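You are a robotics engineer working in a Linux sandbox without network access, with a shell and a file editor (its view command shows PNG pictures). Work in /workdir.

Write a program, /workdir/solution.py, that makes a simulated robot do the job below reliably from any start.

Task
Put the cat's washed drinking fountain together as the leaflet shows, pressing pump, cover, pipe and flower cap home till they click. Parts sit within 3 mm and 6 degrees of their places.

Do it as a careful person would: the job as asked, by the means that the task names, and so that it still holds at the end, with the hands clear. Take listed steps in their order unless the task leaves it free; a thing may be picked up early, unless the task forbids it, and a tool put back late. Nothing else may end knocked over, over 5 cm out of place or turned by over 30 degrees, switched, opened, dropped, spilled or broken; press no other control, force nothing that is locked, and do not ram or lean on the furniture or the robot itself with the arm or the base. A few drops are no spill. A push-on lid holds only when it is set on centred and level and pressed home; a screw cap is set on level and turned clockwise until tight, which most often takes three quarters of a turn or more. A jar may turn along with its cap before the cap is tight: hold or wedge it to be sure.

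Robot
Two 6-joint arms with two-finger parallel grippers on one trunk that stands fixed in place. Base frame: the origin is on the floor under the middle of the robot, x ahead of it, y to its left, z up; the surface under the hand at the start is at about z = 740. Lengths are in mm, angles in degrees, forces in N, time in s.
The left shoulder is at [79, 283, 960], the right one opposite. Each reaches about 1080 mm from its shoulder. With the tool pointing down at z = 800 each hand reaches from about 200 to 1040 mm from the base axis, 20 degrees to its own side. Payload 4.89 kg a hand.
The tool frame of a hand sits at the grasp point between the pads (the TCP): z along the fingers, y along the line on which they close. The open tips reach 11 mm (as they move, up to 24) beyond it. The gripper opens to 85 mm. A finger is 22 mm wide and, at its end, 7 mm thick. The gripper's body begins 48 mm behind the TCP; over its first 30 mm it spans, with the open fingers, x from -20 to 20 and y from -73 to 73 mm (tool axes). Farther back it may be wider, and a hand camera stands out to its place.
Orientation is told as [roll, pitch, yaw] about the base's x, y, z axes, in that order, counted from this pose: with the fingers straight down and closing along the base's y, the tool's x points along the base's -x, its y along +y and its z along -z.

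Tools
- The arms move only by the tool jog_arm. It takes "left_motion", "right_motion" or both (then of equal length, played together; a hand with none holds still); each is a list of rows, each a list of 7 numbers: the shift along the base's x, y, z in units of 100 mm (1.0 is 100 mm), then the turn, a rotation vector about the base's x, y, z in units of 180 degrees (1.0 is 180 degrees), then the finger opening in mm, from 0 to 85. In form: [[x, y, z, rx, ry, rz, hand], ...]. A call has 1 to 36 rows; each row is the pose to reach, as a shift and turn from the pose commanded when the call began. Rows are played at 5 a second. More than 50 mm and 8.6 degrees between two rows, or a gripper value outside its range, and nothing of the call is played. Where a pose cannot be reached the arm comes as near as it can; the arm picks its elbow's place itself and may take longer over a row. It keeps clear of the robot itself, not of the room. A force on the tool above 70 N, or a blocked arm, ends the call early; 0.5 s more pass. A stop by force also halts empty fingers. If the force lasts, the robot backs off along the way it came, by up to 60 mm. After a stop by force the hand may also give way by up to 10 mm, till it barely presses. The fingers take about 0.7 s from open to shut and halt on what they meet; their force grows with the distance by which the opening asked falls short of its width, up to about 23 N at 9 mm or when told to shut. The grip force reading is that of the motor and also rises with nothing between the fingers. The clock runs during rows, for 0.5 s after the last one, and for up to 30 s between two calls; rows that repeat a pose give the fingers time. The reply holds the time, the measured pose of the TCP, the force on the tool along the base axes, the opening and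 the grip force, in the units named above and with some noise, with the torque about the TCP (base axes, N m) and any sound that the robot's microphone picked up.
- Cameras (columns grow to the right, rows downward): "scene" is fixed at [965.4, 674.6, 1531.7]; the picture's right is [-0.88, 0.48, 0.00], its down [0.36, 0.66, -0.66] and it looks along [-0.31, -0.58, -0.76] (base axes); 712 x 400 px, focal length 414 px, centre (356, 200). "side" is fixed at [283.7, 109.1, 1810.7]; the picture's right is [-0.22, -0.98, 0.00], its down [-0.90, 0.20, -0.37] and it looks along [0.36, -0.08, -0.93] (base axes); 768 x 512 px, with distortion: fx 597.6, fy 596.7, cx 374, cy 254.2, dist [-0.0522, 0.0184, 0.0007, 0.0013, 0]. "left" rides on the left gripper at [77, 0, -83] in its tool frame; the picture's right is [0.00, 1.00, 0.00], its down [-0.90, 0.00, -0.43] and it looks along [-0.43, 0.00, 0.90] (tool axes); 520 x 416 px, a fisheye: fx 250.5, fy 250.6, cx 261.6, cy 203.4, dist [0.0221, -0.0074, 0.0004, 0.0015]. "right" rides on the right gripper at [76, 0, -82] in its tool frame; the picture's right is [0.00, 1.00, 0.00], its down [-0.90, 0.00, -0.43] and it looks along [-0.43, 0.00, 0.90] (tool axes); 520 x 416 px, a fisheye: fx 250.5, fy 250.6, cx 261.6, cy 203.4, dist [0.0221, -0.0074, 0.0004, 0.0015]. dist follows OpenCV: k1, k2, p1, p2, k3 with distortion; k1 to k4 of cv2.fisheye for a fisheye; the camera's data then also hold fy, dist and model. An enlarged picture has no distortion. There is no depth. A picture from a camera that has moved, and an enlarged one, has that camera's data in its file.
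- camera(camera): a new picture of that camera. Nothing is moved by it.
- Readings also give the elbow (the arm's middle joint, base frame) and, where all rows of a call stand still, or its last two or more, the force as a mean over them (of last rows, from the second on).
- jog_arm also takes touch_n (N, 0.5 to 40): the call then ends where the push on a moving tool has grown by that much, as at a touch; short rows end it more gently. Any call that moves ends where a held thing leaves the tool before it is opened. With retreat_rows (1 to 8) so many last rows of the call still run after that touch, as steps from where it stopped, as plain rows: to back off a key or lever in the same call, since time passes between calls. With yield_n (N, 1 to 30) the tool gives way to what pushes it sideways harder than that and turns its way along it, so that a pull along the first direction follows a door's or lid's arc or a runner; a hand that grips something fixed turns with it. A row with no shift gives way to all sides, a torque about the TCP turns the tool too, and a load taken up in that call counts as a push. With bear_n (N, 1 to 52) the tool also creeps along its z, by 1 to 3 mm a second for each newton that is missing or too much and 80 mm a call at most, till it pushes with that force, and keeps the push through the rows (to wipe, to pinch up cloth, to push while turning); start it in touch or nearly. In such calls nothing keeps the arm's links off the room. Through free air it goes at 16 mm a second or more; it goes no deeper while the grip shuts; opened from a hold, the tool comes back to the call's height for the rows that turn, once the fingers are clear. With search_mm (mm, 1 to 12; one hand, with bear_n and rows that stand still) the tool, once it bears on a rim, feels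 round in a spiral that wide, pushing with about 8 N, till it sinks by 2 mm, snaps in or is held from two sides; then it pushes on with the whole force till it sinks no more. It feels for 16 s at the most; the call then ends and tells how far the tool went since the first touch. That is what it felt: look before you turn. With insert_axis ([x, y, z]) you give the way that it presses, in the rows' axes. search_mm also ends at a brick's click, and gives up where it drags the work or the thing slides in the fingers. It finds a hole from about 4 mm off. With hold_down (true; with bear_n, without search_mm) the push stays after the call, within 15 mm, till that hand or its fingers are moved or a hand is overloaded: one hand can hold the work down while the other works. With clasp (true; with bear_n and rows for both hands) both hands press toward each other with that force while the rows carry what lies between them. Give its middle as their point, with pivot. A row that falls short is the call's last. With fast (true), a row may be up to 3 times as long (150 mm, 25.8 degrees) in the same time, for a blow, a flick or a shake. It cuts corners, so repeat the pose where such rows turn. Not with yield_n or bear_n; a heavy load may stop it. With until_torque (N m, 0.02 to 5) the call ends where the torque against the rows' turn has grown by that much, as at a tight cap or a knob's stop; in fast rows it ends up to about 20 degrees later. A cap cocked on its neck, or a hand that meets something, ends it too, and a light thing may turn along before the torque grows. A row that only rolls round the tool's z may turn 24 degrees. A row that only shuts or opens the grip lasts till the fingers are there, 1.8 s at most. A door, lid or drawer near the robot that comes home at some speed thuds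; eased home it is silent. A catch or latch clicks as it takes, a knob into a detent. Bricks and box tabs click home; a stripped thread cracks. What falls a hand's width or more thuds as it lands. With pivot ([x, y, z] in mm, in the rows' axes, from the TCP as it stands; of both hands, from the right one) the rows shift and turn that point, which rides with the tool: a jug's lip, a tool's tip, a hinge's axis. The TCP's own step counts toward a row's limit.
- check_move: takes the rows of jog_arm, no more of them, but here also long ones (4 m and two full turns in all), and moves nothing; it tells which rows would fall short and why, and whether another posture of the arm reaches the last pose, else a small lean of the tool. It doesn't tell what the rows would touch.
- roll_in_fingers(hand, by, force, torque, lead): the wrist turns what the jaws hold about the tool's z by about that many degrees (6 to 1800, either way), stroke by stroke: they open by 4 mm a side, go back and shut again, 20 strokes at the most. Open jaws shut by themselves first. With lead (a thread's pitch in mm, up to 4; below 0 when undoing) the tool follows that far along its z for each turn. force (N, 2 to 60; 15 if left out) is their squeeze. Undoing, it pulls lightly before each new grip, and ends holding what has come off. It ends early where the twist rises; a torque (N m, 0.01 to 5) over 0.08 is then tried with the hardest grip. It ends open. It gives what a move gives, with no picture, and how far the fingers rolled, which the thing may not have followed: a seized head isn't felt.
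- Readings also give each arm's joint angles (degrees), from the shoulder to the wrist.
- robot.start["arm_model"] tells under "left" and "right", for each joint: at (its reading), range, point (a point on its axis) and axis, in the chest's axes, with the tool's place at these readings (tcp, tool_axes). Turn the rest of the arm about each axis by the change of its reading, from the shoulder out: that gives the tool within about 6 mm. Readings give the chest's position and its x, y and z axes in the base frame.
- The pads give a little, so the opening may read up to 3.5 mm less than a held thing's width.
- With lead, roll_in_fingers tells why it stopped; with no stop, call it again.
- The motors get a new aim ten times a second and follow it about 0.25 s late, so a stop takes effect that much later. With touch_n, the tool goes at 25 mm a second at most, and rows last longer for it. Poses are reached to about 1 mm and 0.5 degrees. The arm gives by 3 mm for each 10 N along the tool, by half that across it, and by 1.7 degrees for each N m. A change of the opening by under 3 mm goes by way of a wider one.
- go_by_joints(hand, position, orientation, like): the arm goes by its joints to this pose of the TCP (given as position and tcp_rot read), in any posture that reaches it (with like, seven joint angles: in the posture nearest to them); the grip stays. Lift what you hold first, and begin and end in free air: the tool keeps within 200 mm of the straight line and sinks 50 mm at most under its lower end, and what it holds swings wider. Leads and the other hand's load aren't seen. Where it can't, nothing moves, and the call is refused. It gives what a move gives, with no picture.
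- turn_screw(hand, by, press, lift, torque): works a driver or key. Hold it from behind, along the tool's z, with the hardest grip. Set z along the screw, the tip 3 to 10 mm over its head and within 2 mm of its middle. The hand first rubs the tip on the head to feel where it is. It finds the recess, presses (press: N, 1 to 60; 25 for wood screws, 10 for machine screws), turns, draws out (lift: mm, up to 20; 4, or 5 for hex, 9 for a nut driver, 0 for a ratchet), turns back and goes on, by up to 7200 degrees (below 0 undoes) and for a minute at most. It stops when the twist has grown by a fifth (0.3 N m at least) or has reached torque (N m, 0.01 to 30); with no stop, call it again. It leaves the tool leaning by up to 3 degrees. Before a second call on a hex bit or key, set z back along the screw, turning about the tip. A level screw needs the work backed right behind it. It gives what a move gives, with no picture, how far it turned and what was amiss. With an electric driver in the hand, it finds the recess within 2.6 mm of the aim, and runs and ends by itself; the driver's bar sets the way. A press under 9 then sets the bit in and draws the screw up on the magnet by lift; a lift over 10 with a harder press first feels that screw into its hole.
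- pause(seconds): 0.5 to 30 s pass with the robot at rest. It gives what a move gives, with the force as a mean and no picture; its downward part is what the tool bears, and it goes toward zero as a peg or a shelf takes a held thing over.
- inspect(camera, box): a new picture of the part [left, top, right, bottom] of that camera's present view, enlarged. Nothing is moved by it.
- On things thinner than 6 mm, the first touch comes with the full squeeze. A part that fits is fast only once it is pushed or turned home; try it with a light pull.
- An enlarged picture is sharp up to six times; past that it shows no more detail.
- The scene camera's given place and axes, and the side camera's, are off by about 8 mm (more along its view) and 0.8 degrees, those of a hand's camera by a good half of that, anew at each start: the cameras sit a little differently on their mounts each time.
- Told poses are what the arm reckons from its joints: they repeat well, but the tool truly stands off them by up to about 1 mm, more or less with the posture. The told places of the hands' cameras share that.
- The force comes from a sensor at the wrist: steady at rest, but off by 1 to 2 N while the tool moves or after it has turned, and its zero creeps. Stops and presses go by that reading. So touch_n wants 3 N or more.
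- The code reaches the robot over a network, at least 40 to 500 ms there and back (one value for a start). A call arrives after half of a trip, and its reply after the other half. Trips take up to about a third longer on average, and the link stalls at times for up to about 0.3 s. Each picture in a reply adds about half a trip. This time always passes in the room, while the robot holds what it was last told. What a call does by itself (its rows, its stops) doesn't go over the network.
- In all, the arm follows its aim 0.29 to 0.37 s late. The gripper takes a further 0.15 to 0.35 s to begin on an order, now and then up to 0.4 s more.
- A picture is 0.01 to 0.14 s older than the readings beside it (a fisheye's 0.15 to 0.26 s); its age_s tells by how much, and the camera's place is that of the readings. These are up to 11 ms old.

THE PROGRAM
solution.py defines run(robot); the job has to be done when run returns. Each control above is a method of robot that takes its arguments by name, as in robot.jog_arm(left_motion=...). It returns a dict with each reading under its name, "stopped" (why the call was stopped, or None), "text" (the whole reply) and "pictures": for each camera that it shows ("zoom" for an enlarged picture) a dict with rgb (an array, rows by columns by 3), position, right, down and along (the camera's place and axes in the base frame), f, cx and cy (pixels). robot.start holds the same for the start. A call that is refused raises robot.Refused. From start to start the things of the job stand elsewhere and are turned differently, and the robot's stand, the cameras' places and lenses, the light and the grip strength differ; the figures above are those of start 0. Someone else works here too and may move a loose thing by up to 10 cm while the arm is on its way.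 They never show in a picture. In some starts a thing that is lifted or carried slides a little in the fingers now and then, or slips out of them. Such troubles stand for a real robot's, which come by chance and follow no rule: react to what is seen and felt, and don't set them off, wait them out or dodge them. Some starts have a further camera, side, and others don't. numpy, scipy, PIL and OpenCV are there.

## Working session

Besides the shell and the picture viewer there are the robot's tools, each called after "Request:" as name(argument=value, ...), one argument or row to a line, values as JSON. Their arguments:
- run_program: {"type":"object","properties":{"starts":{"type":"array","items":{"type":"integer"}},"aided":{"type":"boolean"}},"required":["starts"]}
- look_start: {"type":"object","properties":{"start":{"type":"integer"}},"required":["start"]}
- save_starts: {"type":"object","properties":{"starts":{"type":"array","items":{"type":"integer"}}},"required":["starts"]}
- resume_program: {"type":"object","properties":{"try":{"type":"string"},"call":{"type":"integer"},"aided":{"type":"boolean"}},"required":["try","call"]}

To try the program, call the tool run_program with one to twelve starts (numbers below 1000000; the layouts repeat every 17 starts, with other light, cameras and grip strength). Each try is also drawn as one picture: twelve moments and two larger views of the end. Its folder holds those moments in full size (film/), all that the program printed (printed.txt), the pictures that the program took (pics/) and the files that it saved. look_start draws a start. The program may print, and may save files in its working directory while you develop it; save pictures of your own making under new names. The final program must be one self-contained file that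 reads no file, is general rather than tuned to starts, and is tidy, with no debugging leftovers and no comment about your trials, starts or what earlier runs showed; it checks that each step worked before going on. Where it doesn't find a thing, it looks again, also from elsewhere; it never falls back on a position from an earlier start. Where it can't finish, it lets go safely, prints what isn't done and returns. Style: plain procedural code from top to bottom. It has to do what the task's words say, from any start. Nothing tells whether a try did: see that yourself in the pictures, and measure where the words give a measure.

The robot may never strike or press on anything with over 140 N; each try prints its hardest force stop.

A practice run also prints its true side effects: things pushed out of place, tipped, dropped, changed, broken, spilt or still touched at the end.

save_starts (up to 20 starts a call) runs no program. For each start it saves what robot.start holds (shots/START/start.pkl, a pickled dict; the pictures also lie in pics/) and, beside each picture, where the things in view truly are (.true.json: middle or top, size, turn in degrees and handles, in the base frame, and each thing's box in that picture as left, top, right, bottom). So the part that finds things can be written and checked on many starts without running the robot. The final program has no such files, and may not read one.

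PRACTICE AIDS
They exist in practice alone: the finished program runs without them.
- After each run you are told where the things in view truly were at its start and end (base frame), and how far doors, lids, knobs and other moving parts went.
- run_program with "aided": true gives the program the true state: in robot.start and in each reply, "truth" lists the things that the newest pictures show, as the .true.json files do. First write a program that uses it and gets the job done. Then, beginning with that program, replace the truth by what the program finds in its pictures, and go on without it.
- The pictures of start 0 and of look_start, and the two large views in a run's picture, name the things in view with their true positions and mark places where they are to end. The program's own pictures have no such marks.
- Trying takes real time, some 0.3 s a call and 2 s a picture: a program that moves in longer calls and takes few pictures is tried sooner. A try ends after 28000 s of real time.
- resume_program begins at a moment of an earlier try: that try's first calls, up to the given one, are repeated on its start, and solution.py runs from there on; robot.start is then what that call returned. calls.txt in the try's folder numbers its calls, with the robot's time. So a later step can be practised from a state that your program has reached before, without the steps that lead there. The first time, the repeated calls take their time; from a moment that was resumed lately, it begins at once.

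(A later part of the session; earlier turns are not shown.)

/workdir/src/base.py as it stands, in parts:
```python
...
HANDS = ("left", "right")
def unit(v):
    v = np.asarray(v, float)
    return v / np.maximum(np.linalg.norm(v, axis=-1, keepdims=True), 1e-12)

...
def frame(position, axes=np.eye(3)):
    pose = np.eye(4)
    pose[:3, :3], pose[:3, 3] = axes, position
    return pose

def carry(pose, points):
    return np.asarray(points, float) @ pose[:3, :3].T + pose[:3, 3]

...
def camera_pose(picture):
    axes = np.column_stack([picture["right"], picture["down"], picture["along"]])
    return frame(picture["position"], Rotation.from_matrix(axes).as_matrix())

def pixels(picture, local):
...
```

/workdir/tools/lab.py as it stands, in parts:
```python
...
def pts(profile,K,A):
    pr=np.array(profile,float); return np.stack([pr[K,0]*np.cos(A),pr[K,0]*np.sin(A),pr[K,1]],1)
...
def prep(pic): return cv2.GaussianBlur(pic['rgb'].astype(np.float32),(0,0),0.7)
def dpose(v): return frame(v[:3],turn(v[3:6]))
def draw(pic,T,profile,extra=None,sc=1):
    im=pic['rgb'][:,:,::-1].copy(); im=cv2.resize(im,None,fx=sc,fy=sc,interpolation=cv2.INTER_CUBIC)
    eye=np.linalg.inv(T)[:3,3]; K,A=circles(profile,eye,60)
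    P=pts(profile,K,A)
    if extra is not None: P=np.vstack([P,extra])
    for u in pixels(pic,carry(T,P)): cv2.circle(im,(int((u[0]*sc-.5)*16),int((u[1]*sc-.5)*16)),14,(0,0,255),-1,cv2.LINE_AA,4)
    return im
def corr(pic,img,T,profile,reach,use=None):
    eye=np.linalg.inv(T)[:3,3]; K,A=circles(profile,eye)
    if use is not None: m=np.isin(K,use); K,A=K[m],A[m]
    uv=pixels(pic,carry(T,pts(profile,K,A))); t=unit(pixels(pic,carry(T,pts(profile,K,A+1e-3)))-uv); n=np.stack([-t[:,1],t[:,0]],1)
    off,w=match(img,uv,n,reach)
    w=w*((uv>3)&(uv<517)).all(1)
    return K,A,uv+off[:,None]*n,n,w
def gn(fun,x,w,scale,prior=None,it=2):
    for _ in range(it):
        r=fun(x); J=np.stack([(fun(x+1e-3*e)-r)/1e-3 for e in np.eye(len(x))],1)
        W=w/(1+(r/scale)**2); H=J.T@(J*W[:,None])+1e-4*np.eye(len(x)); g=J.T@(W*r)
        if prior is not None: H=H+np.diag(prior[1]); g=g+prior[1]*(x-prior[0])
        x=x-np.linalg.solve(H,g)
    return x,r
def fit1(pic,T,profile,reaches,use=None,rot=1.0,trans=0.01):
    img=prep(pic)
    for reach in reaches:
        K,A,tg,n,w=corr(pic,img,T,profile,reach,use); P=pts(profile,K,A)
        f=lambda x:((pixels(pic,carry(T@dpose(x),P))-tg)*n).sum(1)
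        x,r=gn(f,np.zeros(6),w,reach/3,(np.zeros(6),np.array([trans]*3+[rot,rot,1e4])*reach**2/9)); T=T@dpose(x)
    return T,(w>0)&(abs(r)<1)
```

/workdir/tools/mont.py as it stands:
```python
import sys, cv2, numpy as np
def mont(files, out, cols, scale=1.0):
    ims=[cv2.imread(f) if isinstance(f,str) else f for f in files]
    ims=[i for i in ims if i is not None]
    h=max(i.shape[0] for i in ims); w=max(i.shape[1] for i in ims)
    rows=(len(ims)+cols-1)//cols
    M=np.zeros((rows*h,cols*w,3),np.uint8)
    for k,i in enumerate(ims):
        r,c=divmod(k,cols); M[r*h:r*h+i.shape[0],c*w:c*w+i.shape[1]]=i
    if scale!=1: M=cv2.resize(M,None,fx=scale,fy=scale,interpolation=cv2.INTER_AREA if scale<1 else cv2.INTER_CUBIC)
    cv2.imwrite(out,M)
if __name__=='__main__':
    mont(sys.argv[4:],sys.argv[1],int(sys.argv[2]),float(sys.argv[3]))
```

View /workdir/v/a.png

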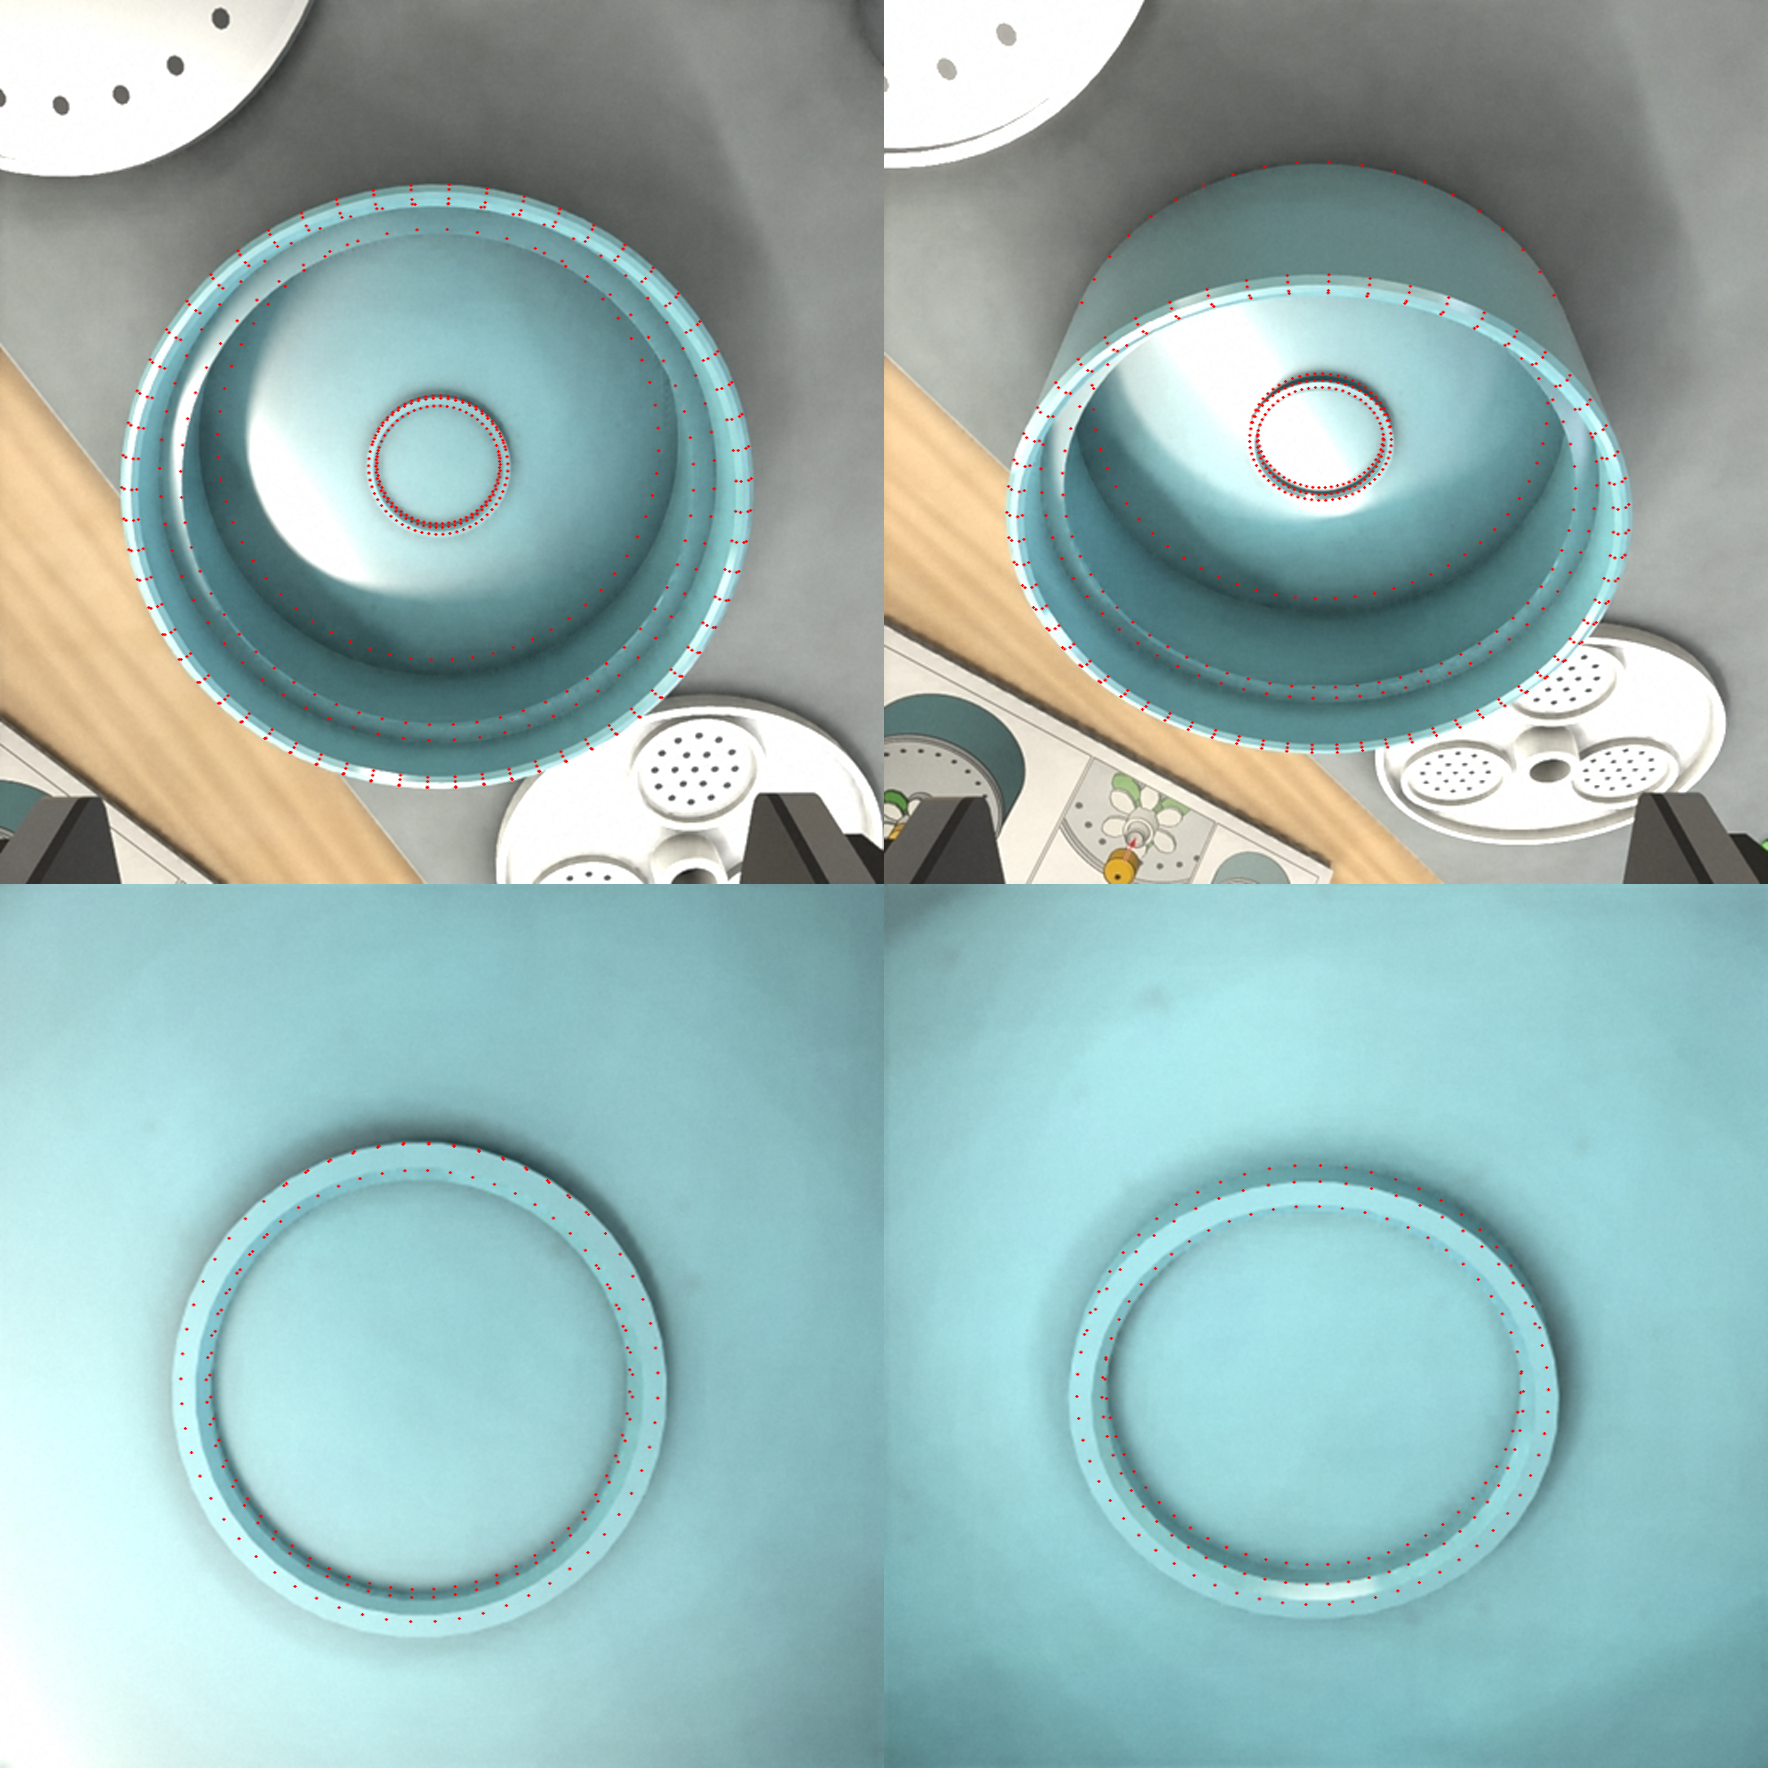

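```bash
cd /workdir; cat > tools/t2.py <<'E'
from lab import *
def prof(q): 
    R,H,c,ri,rl,zl,zf,ro,zs,rs,rs2=q
    return [(0,0),(R,0),(R,H-c),(R-c,H),(ri,H),(ri,zl),(rl,zl),(rl,zf),(ro,zf),(ro,zs),(rs,zs),(rs2,zs-1.2),(rs2,zf),(0,zf)]
q=np.array([85,72,1,81.5,75,50,4,24.3,8,21.6,20.4])
USE=[1,2,4,6,9,10,12]
idx=list(range(0,9))+list(range(32,41))
Ts={}
for i in idx:
    d=data[i]; T=np.linalg.inv(camera_pose(d['pic']))@frame([684,-125,752])
    T,ok=fit1(d['pic'],T,prof(q),[30,25,20,15,10,6,4],use=[1,2])
    Ts[i],ok=fit1(d['pic'],T,prof(q),[4,3,2,2],use=USE)
M={}
for h in HANDS:
    ii=[i for i in idx if data[i]['hand']==h]
    def f(x): return np.concatenate([np.r_[carry(camera_pose(data[i]['pic'])@dpose(x[:6])@Ts[i],[0,0,60])-x[6:]-[684,-125,812],30*(camera_pose(data[i]['pic'])@dpose(x[:6])@Ts[i])[:2,2]] for i in ii])
    x,r=gn(f,np.zeros(9),np.ones(5*len(ii)),3,it=4); print(h,np.round(x,2)); print(np.round(f(x).reshape(-1,5),2)); M[h]=x
# joint
idx+= [9,10]
n=len(idx)
x=np.r_[M['left'],M['right'],q,0,np.zeros(3*n)]
def Tof(x,k):
    d=data[idx[k]]; m=x[:9] if d['hand']=='left' else x[9:18]
    return np.linalg.inv(camera_pose(d['pic'])@dpose(m[:6]))@frame(np.array([684,-125,752])+m[6:]+x[30+3*k:33+3*k])
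imgs=[prep(data[i]['pic']) for i in idx]
for reach in (6,5,4,3,3,2,2):
    C=[corr(data[i]['pic'],imgs[k],Tof(x,k),prof(x[18:29]),reach*(2 if i in (9,10) else 1),USE) for k,i in enumerate(idx)]
    def f(x): return np.concatenate([((pixels(data[i]['pic'],carry(Tof(x,k),pts(prof(x[18:29]),C[k][0],C[k][1])))+x[29]-C[k][2])*C[k][3]).sum(1) for k,i in enumerate(idx)])
    w=np.concatenate([c[4] for c in C])
    pw=np.r_[np.zeros(18),np.ones(11)*1,1e4,np.ones(3*n)*100]; pw[20]=1e4
    x,r=gn(f,x,w,reach/3,(np.r_[np.zeros(18),q,0,np.zeros(3*n)],pw),it=1)
    print(np.round(x[18:30],2),np.median(abs(r[w>0])))
print(np.round(x[:18].reshape(2,9),2)); print(np.round(x[30:].reshape(-1,3),2))
pickle.dump({'left':dpose(x[:6]),'right':dpose(x[9:15])},open('v/mount2.pkl','wb'))
ims=[draw(data[idx[k]]['pic'],Tof(x,k),prof(x[18:29]),sc=1.5) for k in (3,14,18,19)]
mont(ims,'v/a.png',2)
E
python3 tools/t2.py
```

```text
left [ 0.5   2.83 -7.44 -0.5  -0.36 -0.63 -0.21 -0.36  2.52]
[[-0.42  0.63  1.38  0.2  -0.15]
 [-0.32 -1.98  0.94 -0.71 -0.35]
 [-0.14 -2.67 -1.25 -0.51 -0.83]
 [-0.02  0.29 -1.04 -0.83  0.3 ]
 [ 0.34  0.92 -1.2   0.19  0.12]
 [ 0.51 -0.02  0.33 -0.17  0.29]
 [ 0.07  0.34  0.02  0.06 -0.26]
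 [ 0.56 -0.28  0.45 -0.16  0.46]
 [-0.57  1.32  0.24 -0.06  0.01]]
right [ 4.43 -1.25 -3.84  0.37 -0.46 -0.56  0.16 -0.19 -1.54]
[[-0.48 -0.17  1.21 -0.16 -0.57]
 [-0.25 -0.14 -1.61  0.67 -0.33]
 [-0.52 -0.23 -1.37  0.53  0.37]
 [ 0.28  0.21  3.01  0.21 -0.36]
 [ 0.09 -0.51  3.07  0.41 -0.08]
 [ 0.76 -0.33  0.05  0.14  0.11]
 [-0.62  0.54 -1.11 -1.19  0.92]
 [-0.19 -0.3  -0.96  0.32 -0.22]
 [ 1.06  1.05 -0.05  0.31  0.3 ]]
[84.71 71.17  1.   81.11 74.4  50.47  5.8  23.98  6.86 21.69 20.33  0.  ] 1.3250917792320174
[84.82 70.9   1.   81.08 74.34 50.67  5.72 23.86  6.13 21.84 20.49  0.  ] 1.1593924639854163
[85.12 70.7   1.   81.22 74.5  50.63  5.55 23.86  5.44 22.   20.62  0.  ] 1.0603314150358234
[85.47 70.65  1.   81.39 74.74 50.58  5.4  23.93  4.92 22.15 20.7   0.  ] 0.9858353940942484
[85.71 70.39  1.   81.44 74.86 50.28  5.01 24.04  4.16 22.24 20.75  0.  ] 0.9107477326218554
[85.72 70.38  1.   81.3  74.79 50.19  4.93 24.09  3.81 22.23 20.73  0.  ] 0.8253856671264936
[85.65 70.13  1.   81.08 74.63 49.88  4.68 24.14  3.3  22.19 20.69  0.  ] 0.7486711768603579
[[ 1.07  3.85 -5.85 -0.3  -0.54 -0.01  0.69 -0.72  2.48]
 [ 2.75 -2.31 -3.93  0.28 -0.12 -0.06  0.23 -0.21  0.6 ]]
[[-0.21 -0.1  -0.01]
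 [-0.04  0.03 -0.  ]
 [ 0.09  0.06 -0.01]
 [ 0.08  0.08  0.04]
 [ 0.02 -0.04  0.08]
 [ 0.2   0.01  0.09]
 [ 0.23 -0.04 -0.01]
 [-0.05 -0.14 -0.04]
 [ 0.1   0.1  -0.04]
 [ 0.07 -0.04  0.02]
 [-0.21 -0.05 -0.04]
 [-0.    0.06  0.03]
 [ 0.04  0.02  0.01]
 [-0.04  0.06  0.12]
 [ 0.18 -0.03  0.05]
 [ 0.04 -0.07 -0.08]
 [-0.06 -0.02 -0.07]
 [-0.01  0.08 -0.04]
 [-0.31 -0.02 -0.1 ]
 [-0.1   0.06 -0.  ]]
```

```bash
cd /workdir; cat > tools/t3.py <<'E'
from lab import *
ims=[]
def crop(im,x,y,s=110,z=4): return cv2.resize(im[y:y+s,x:x+s],None,fx=z,fy=z,interpolation=cv2.INTER_CUBIC)
a=cv2.imread('runs/002_start0/pics/006_zoom.png'); ims+=[crop(a,260,20),crop(a,60,350)]
a=cv2.imread('runs/002_start0/pics/005_zoom.png'); ims+=[crop(a,220,20)]
a=data[0]['pic']['rgb'][:,:,::-1]; ims+=[crop(a,200,95),crop(a,60,220),crop(a,350,220),crop(a,200,370)]
a=data[5]['pic']['rgb'][:,:,::-1]; ims+=[crop(a,200,85)]
mont(ims,'v/a.png',4)
E
python3 tools/t3.py
```

```text
(no output)
```

View /workdir/v/a.png

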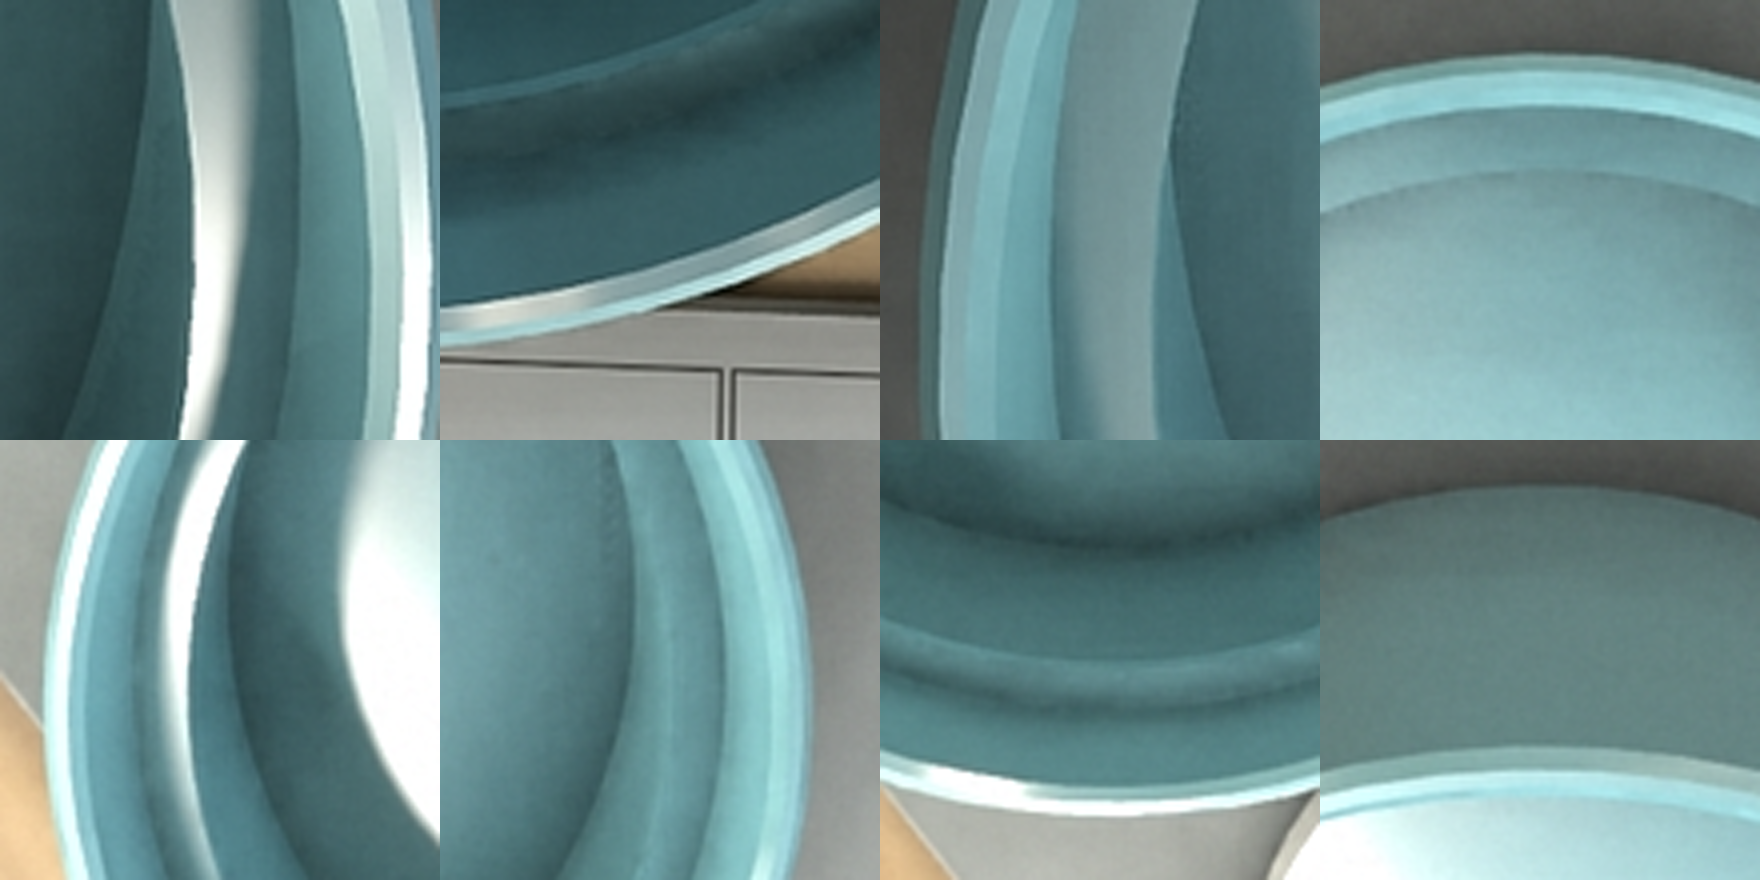

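```bash
cd /workdir; cat > tools/t2.py <<'E'
from lab import *
def prof(q): 
    R,H,c,c2,ri,c3,c4,rl,zl,zf,ro,zs,rs,rs2,zs2=q
    return [(0,0),(R,0),(R,H-c),(R-c2,H),(ri+c3,H),(ri,H-c4),(ri,zl),(rl,zl),(rl,zl-4),(ri,zl-4),(ri,zf),(ro,zf),(ro,zs),(rs,zs),(rs2,zs2),(rs2,zf),(0,zf)]
q=np.array([85,72,2,1.2,80.5,1.5,2,74.5,50,4,24,7,21.7,20.4,5.8]); nq=len(q)
USE=[1,2,3,4,5,7,10,12,13,15]
idx=list(range(0,9))+list(range(32,41))+[9,10]
n=len(idx)
x=np.r_[1.07,3.85,-5.85,-0.3,-0.54,-0.01,0,0,0, 2.75,-2.31,-3.93,0.28,-0.12,-0.06,0,0,0,q,0,np.zeros(3*n)]
o=19+nq
def Tof(x,k):
    d=data[idx[k]]; m=x[:9] if d['hand']=='left' else x[9:18]
    return np.linalg.inv(camera_pose(d['pic'])@dpose(m[:6]))@frame(np.array([684,-125,752])+m[6:]+x[o+3*k:o+3+3*k])
imgs=[prep(data[i]['pic']) for i in idx]
for it,reach in enumerate((8,6,5,4,3,3,3,2,2,2,2,2,2,2,2,2)):
    C=[corr(data[i]['pic'],imgs[k],Tof(x,k),prof(x[18:o-1]),reach*(2 if i in (9,10) else 1),USE if it>2 else [1,2,7,12]) for k,i in enumerate(idx)]
    def f(x): return np.concatenate([((pixels(data[i]['pic'],carry(Tof(x,k),pts(prof(x[18:o-1]),C[k][0],C[k][1])))+x[o-1]-C[k][2])*C[k][3]).sum(1) for k,i in enumerate(idx)])
    w=np.concatenate([c[4] for c in C])
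    pw=np.r_[np.zeros(18),np.ones(nq)*(1 if it>4 else 1e4),1e4,np.ones(3*n)*50]
    x,r=gn(f,x,w,reach/3,(np.r_[np.zeros(18),q,0,np.zeros(3*n)],pw),it=2)
    if it%3==0: print(np.round(x[18:o],2),np.median(abs(r[w>0])))
print(np.round(x[:18].reshape(2,9),2)); print(np.round(x[o:].reshape(-1,3),2).T)
pickle.dump({'left':dpose(x[:6]),'right':dpose(x[9:15])},open('v/mount2.pkl','wb'))
V=[(data[i]['pic'],Tof(x,k)) for k,i in enumerate(idx)]
mont([vote(V,prof(x[18:o-1]),(70,90),(40,76),20),vote(V[:18],prof(x[18:o-1]),(70,90),(-6,30),20),vote(V,prof(x[18:o-1]),(14,34),(-6,30),20)],'v/a.png',3)
E
cat >> tools/lab.py <<'E'
def vote(views,profile,rr,zz,sc=20,step=0.15):
    r,z=np.meshgrid(np.arange(*rr,step),np.arange(*zz,step)[::-1]); acc=np.zeros(r.shape); cnt=np.zeros(r.shape)
    for pic,T in views:
        img=prep(pic); gx=cv2.Sobel(img,cv2.CV_32F,1,0)/8; gy=cv2.Sobel(img,cv2.CV_32F,0,1)/8
        for a in np.arange(0,2*np.pi,np.pi/18):
            P=np.stack([r*np.cos(a),r*np.sin(a),z],-1); uv=pixels(pic,carry(T,P)); 
            t=unit(pixels(pic,carry(T,P+[-np.sin(a)*.01,np.cos(a)*.01,0]))-uv).astype(np.float32)
            def G(d):
                g=(uv-0.5+d*np.stack([-t[...,1],t[...,0]],-1)).astype(np.float32)
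                return np.linalg.norm(-t[...,1:]*cv2.remap(gx,g[...,0],g[...,1],cv2.INTER_CUBIC)+t[...,:1]*cv2.remap(gy,g[...,0],g[...,1],cv2.INTER_CUBIC),axis=-1)/1.7
            g0=G(0); g=np.maximum(g0-np.maximum(G(1.3),G(-1.3)),0)
            acc+=g/(g0+1.5); cnt+=1
    im=acc/cnt; im=cv2.applyColorMap((255*(im/im.max())).astype(np.uint8),cv2.COLORMAP_INFERNO)
    im=cv2.resize(im,None,fx=sc*step,fy=sc*step,interpolation=cv2.INTER_CUBIC)
    H=im.shape[0]; f=lambda r,z:(int((r-rr[0]+step/2)*sc),int(H-(z-zz[0]+step/2)*sc))
    for v in range(int(np.ceil(rr[0]/2))*2,int(rr[1]),2): cv2.putText(im,str(v),(f(v,0)[0],H-5),0,0.4,(255,255,255)); cv2.line(im,(f(v,0)[0],H-20),(f(v,0)[0],H),(255,255,255))
    for v in range(int(np.ceil(zz[0]/2))*2,int(zz[1]),2): cv2.putText(im,str(v),(0,f(0,v)[1]),0,0.4,(255,255,255)); cv2.line(im,(0,f(0,v)[1]),(20,f(0,v)[1]),(255,255,255))
    for p in profile: cv2.circle(im,f(*p),6,(0,255,0),1)
    return im
E
time python3 tools/t2.py
```

```text
[85.01 72.    2.    1.2  80.5   1.5   2.   74.51 50.01  4.   23.9   6.99
 21.7  20.4   5.8  -0.  ] 1.0333331760149822
[85.01 72.    2.01  1.2  80.52  1.48  1.99 74.47 49.99  4.01 23.99  7.
 21.72 20.42  5.8  -0.  ] 0.8094564673723283
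[84.95 69.48  2.35  1.3  80.35  1.43  1.82 73.91 47.55  3.43 23.9   6.99
 21.65 20.38  5.8  -0.  ] 0.3352679113640102
[84.69 69.28  2.17  1.26 80.11  1.42  1.86 73.66 47.39  3.5  23.83  7.12
 21.56 20.33  5.8   0.  ] 0.21357471437449438
[84.72 69.29  2.23  1.24 80.14  1.4   1.88 73.67 47.39  3.44 23.84  7.12
 21.57 20.4   5.8   0.  ] 0.22006448092752573
[84.73 69.29  2.24  1.24 80.15  1.4   1.89 73.68 47.39  3.42 23.84  7.12
 21.57 20.43  5.8   0.  ] 0.22260786478817635
[[-0.42  5.19 -1.34  0.14 -0.19 -0.27  0.95 -0.76  3.61]
 [ 2.53 -2.38 -0.21  0.4  -0.11  0.39  0.46 -0.24  2.43]]
[[-0.32 -0.23  0.12  0.05  0.03  0.24  0.09 -0.04 -0.01  0.2  -0.17  0.05
   0.02 -0.13  0.03 -0.04  0.06 -0.02  0.01  0.05]
 [-0.17  0.24  0.01  0.02  0.02  0.08 -0.02 -0.12  0.1  -0.24 -0.14 -0.01
  -0.04  0.16  0.    0.15  0.03  0.09 -0.17  0.02]
 [ 0.1  -0.03 -0.07  0.01  0.06 -0.08  0.15 -0.18 -0.21 -0.03 -0.19  0.12
  -0.03  0.28  0.08 -0.09 -0.07 -0.05  0.08  0.18]]
real	0m33.344s
user	0m35.482s
sys	0m0.376s
```

View /workdir/v/a.png

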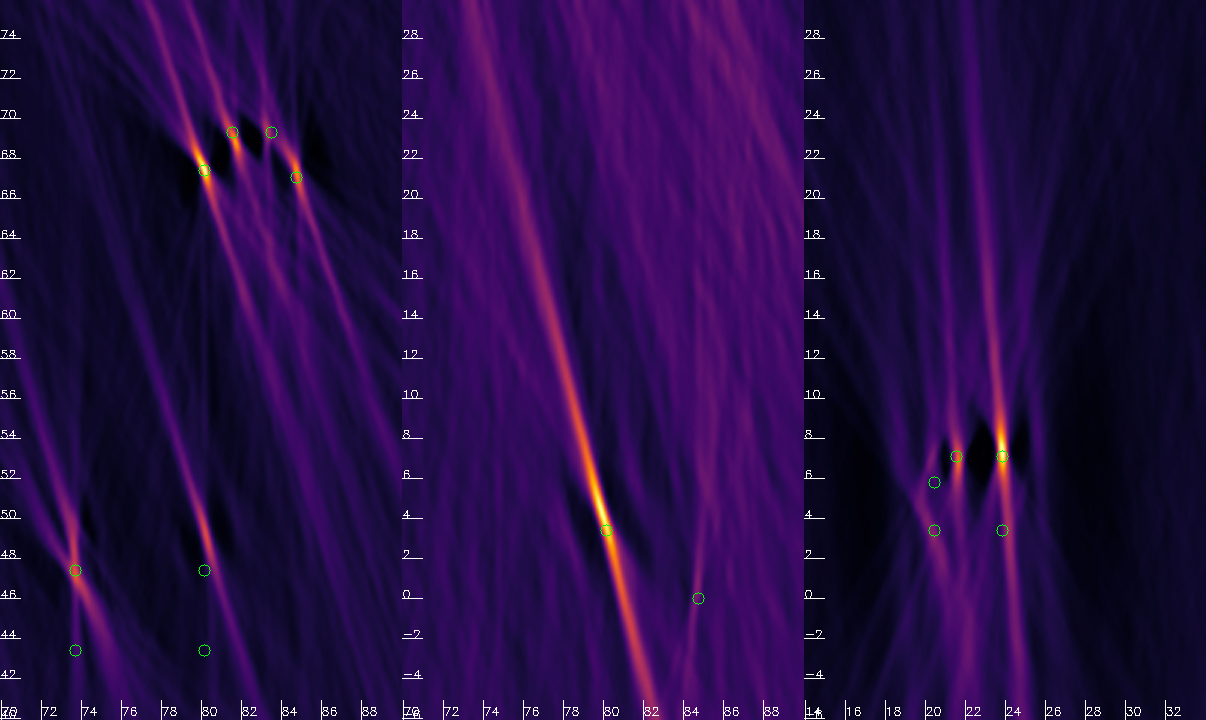

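```bash
cd /workdir; cat > tools/t4.py <<'E'
from lab import *
M=pickle.load(open('v/mount2.pkl','rb'))
parts={
'motor':([58,59,60,61],26,lambda R,z1,rb,c,H,rh,c2:[(0,0),(R,0),(R,z1),(rb,z1),(rb,H-c),(rb-c,H),(rh+c2,H),(rh,H-c2),(rh,8),(0,8)],[20,21,16.6,1,26,7,1],[1,2,4,5,6,7]),
'cover':([24,25,26,27],27,lambda R,z1,c,rs,c2,H,rh:[(0,0),(R,0),(R,z1-c),(R-c,z1),(rs,z1),(rs,H-c2),(rs-c2,H),(rh,H),(rh,3),(0,3)],[19.5,15,1,5.6,1,27,3.2],[1,2,3,4,5,6,7]),
'sleeve':([11,12,13,14],30,lambda R,c,H,ri,c2:[(ri,0),(R,0),(R,H-c),(R-c,H),(ri+c2,H),(ri,H-c2),(ri,0)],[29,1,30,21,1.3],[1,2,3,4,5]),
'pipe':([28,29,30,31],84,lambda R,c,H,ri,c2:[(ri,0),(R,0),(R,H-c),(R-c,H),(ri+c2,H),(ri,H-c2),(ri,0)],[8.5,1,84,5.8,.3],[1,2,3,4]),
'cap':([62,63,64,65],16,lambda R,z1,r2,z2,rd,H:[(0,0),(R,0),(R,z1),(r2,z2),(rd,H),(0,H)],[13,11,10.5,14,2.3,15.5],[1,2,3,4]),
'pod':([50,51,52,53],15,lambda R,c,H,ri:[(0,0),(R,0),(R,H-c),(R-c,H),(ri,H),(0,H)],[23,1,15,19],[1,2,3]),
'impeller':([41,42,43,44],26,lambda rs,z1,R,z2,rh,H:[(0,0),(rs,0),(rs,z1),(R,z1),(R,z2),(rh,z2),(rh,H),(0,H)],[6,16,11,17.5,3,26],[1,3,4,6]),
'ring':([20,21,22,23],14,lambda R,H,ri:[(ri,0),(R,0),(R,H),(ri,H),(ri,0)],[13,14,9.3],[2,3]),
'collar':([54,55,56,57],14,lambda R,H,ri:[(ri,0),(R,0),(R,H),(ri,H),(ri,0)],[13,14,9.3],[2,3]),
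'tray':([45,46,47,48,49],19,lambda R,z1,ri,zf,rh,H,rb:[(rb,0),(R,0),(R,z1),(ri,z1),(ri,zf),(rh,zf),(rh,H),(rb,H),(rb,0)],[78.5,9,75.5,3,12.5,19,9.3],[1,2,3,6,7]),
'lid':([15,16,17,18,19],26,lambda R,z1,ri,zf,rh,H,rb:[(rb,0),(R,0),(R,z1),(ri,z1),(ri,zf),(rh,zf),(rh,H),(rb,H),(rb,0)],[85.5,9,82.5,5,12.5,26,9.3],[2,6,7]),
}
out=[];outv=[]
for name in sys.argv[1:]:
    idx,H,pf,q,USE=parts[name]; q=np.array(q,float); nq=len(q); prof=lambda q:pf(*q)
    c=data[idx[0]]['c'].copy(); c[2]=752 if c[2]>755 else 740
    if data[idx[0]]['hand']=='left': c[2]+=0.9
    def Tof(x,k):
        d=data[idx[k]]; return np.linalg.inv(camera_pose(d['pic'])@M[d['hand']])@frame(c+x[:3]+x[3+nq+3*k:6+nq+3*k])
    imgs=[prep(data[i]['pic']) for i in idx]; x0=np.r_[0,0,0,q,np.zeros(3*len(idx))]; x=x0.copy()
    for it,mm in enumerate((2.5,2,1.5,1.5,1,1,1,.8,.8,.6,.6,.5,.5,.4,.4,.4)):
        C=[corr(data[i]['pic'],imgs[k],Tof(x,k),prof(x[3:3+nq]),max(2,mm*data[i]['pic']['f']/200),USE) for k,i in enumerate(idx)]
        def f(x): return np.concatenate([((pixels(data[i]['pic'],carry(Tof(x,k),pts(prof(x[3:3+nq]),C[k][0],C[k][1])))-C[k][2])*C[k][3]).sum(1) for k,i in enumerate(idx)])
        w=np.concatenate([cc[4] for cc in C])
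        pw=np.r_[.1,.1,30,np.ones(nq)*(3 if it>2 else 1e4),np.ones(3*len(idx))*100]
        x,r=gn(f,x,w,max(2,mm*data[idx[0]]['pic']['f']/200)/3,(x0,pw),it=2)
    pr=prof(x[3:3+nq]); print(name,np.round(x[:3],2),[(round(float(a),2),round(float(b),2)) for a,b in pr],np.median(abs(r[w>0])),abs(x[3+nq:]).max())
    V=[(data[i]['pic'],Tof(x,k)) for k,i in enumerate(idx)]
    pickle.dump(V,open(f'v/views_{name}.pkl','wb'))
    out+=[draw(*V[0],pr),draw(*V[3],pr)]
    if name in('tray','lid'): outv+=[vote(V,pr,(0,30),(-2,32),16),vote(V,pr,(62,92),(-2,32),16)]
    else: outv.append(vote(V,pr,(0,30),(-2,32) if name!='pipe' else (56,90),16))
mont(out,'v/a.png',4,0.9); mont(outv,'v/b.png',4)
E
time python3 tools/t4.py motor cover sleeve pipe cap pod impeller ring
```

```text
motor [1.65 0.13 0.44] [(0.0, 0.0), (19.92, 0.0), (19.92, 20.93), (16.56, 20.93), (16.56, 23.91), (15.54, 24.93), (8.03, 24.93), (7.02, 23.91), (7.02, 8.0), (0.0, 8.0)] 0.09365174239958385 0.1720492073331688
cover [ 1.05  0.07 -0.14] [(0.0, 0.0), (19.84, 0.0), (19.84, 14.99), (19.03, 15.79), (5.58, 15.79), (5.58, 24.58), (3.4, 26.76), (3.4, 26.76), (3.4, 3.0), (0.0, 3.0)] 0.11268115569712268 0.26315719529871767
sleeve [0.84 0.34 0.25] [(20.82, 0.0), (29.34, 0.0), (29.34, 27.92), (28.35, 28.92), (22.35, 28.92), (20.82, 27.4), (20.82, 0.0)] 0.13794039152224763 0.17003009700537083
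pipe [ 0.51 -0.18  0.5 ] [(5.77, 0.0), (9.02, 0.0), (9.02, 81.84), (9.05, 81.8), (6.04, 81.8), (5.77, 81.53), (5.77, 0.0)] 0.11024521675845393 0.21003723165442756
cap [ 1.02 -0.52 -0.23] [(0.0, 0.0), (12.95, 0.0), (12.95, 10.91), (10.46, 13.95), (2.38, 15.51), (0.0, 15.51)] 0.14156818550282457 0.11986618281002058
pod [ 0.9  -0.14  0.57] [(0.0, 0.0), (22.88, 0.0), (22.88, 13.24), (22.08, 14.04), (19.0, 14.04), (0.0, 14.04)] 0.14796728322960645 0.23688086804989578
impeller [1.03 0.32 0.15] [(0.0, 0.0), (6.25, 0.0), (6.25, 18.62), (11.04, 18.62), (11.04, 18.62), (2.99, 18.62), (2.99, 25.56), (0.0, 25.56)] 0.4801202020808002 0.2598235194916625
ring [ 0.73  0.29 -0.06] [(9.39, 0.0), (13.03, 0.0), (13.03, 13.38), (9.39, 13.38), (9.39, 0.0)] 0.08329736205475036 0.2551271060979824
real	0m21.031s
user	0m20.594s
sys	0m0.269s
```

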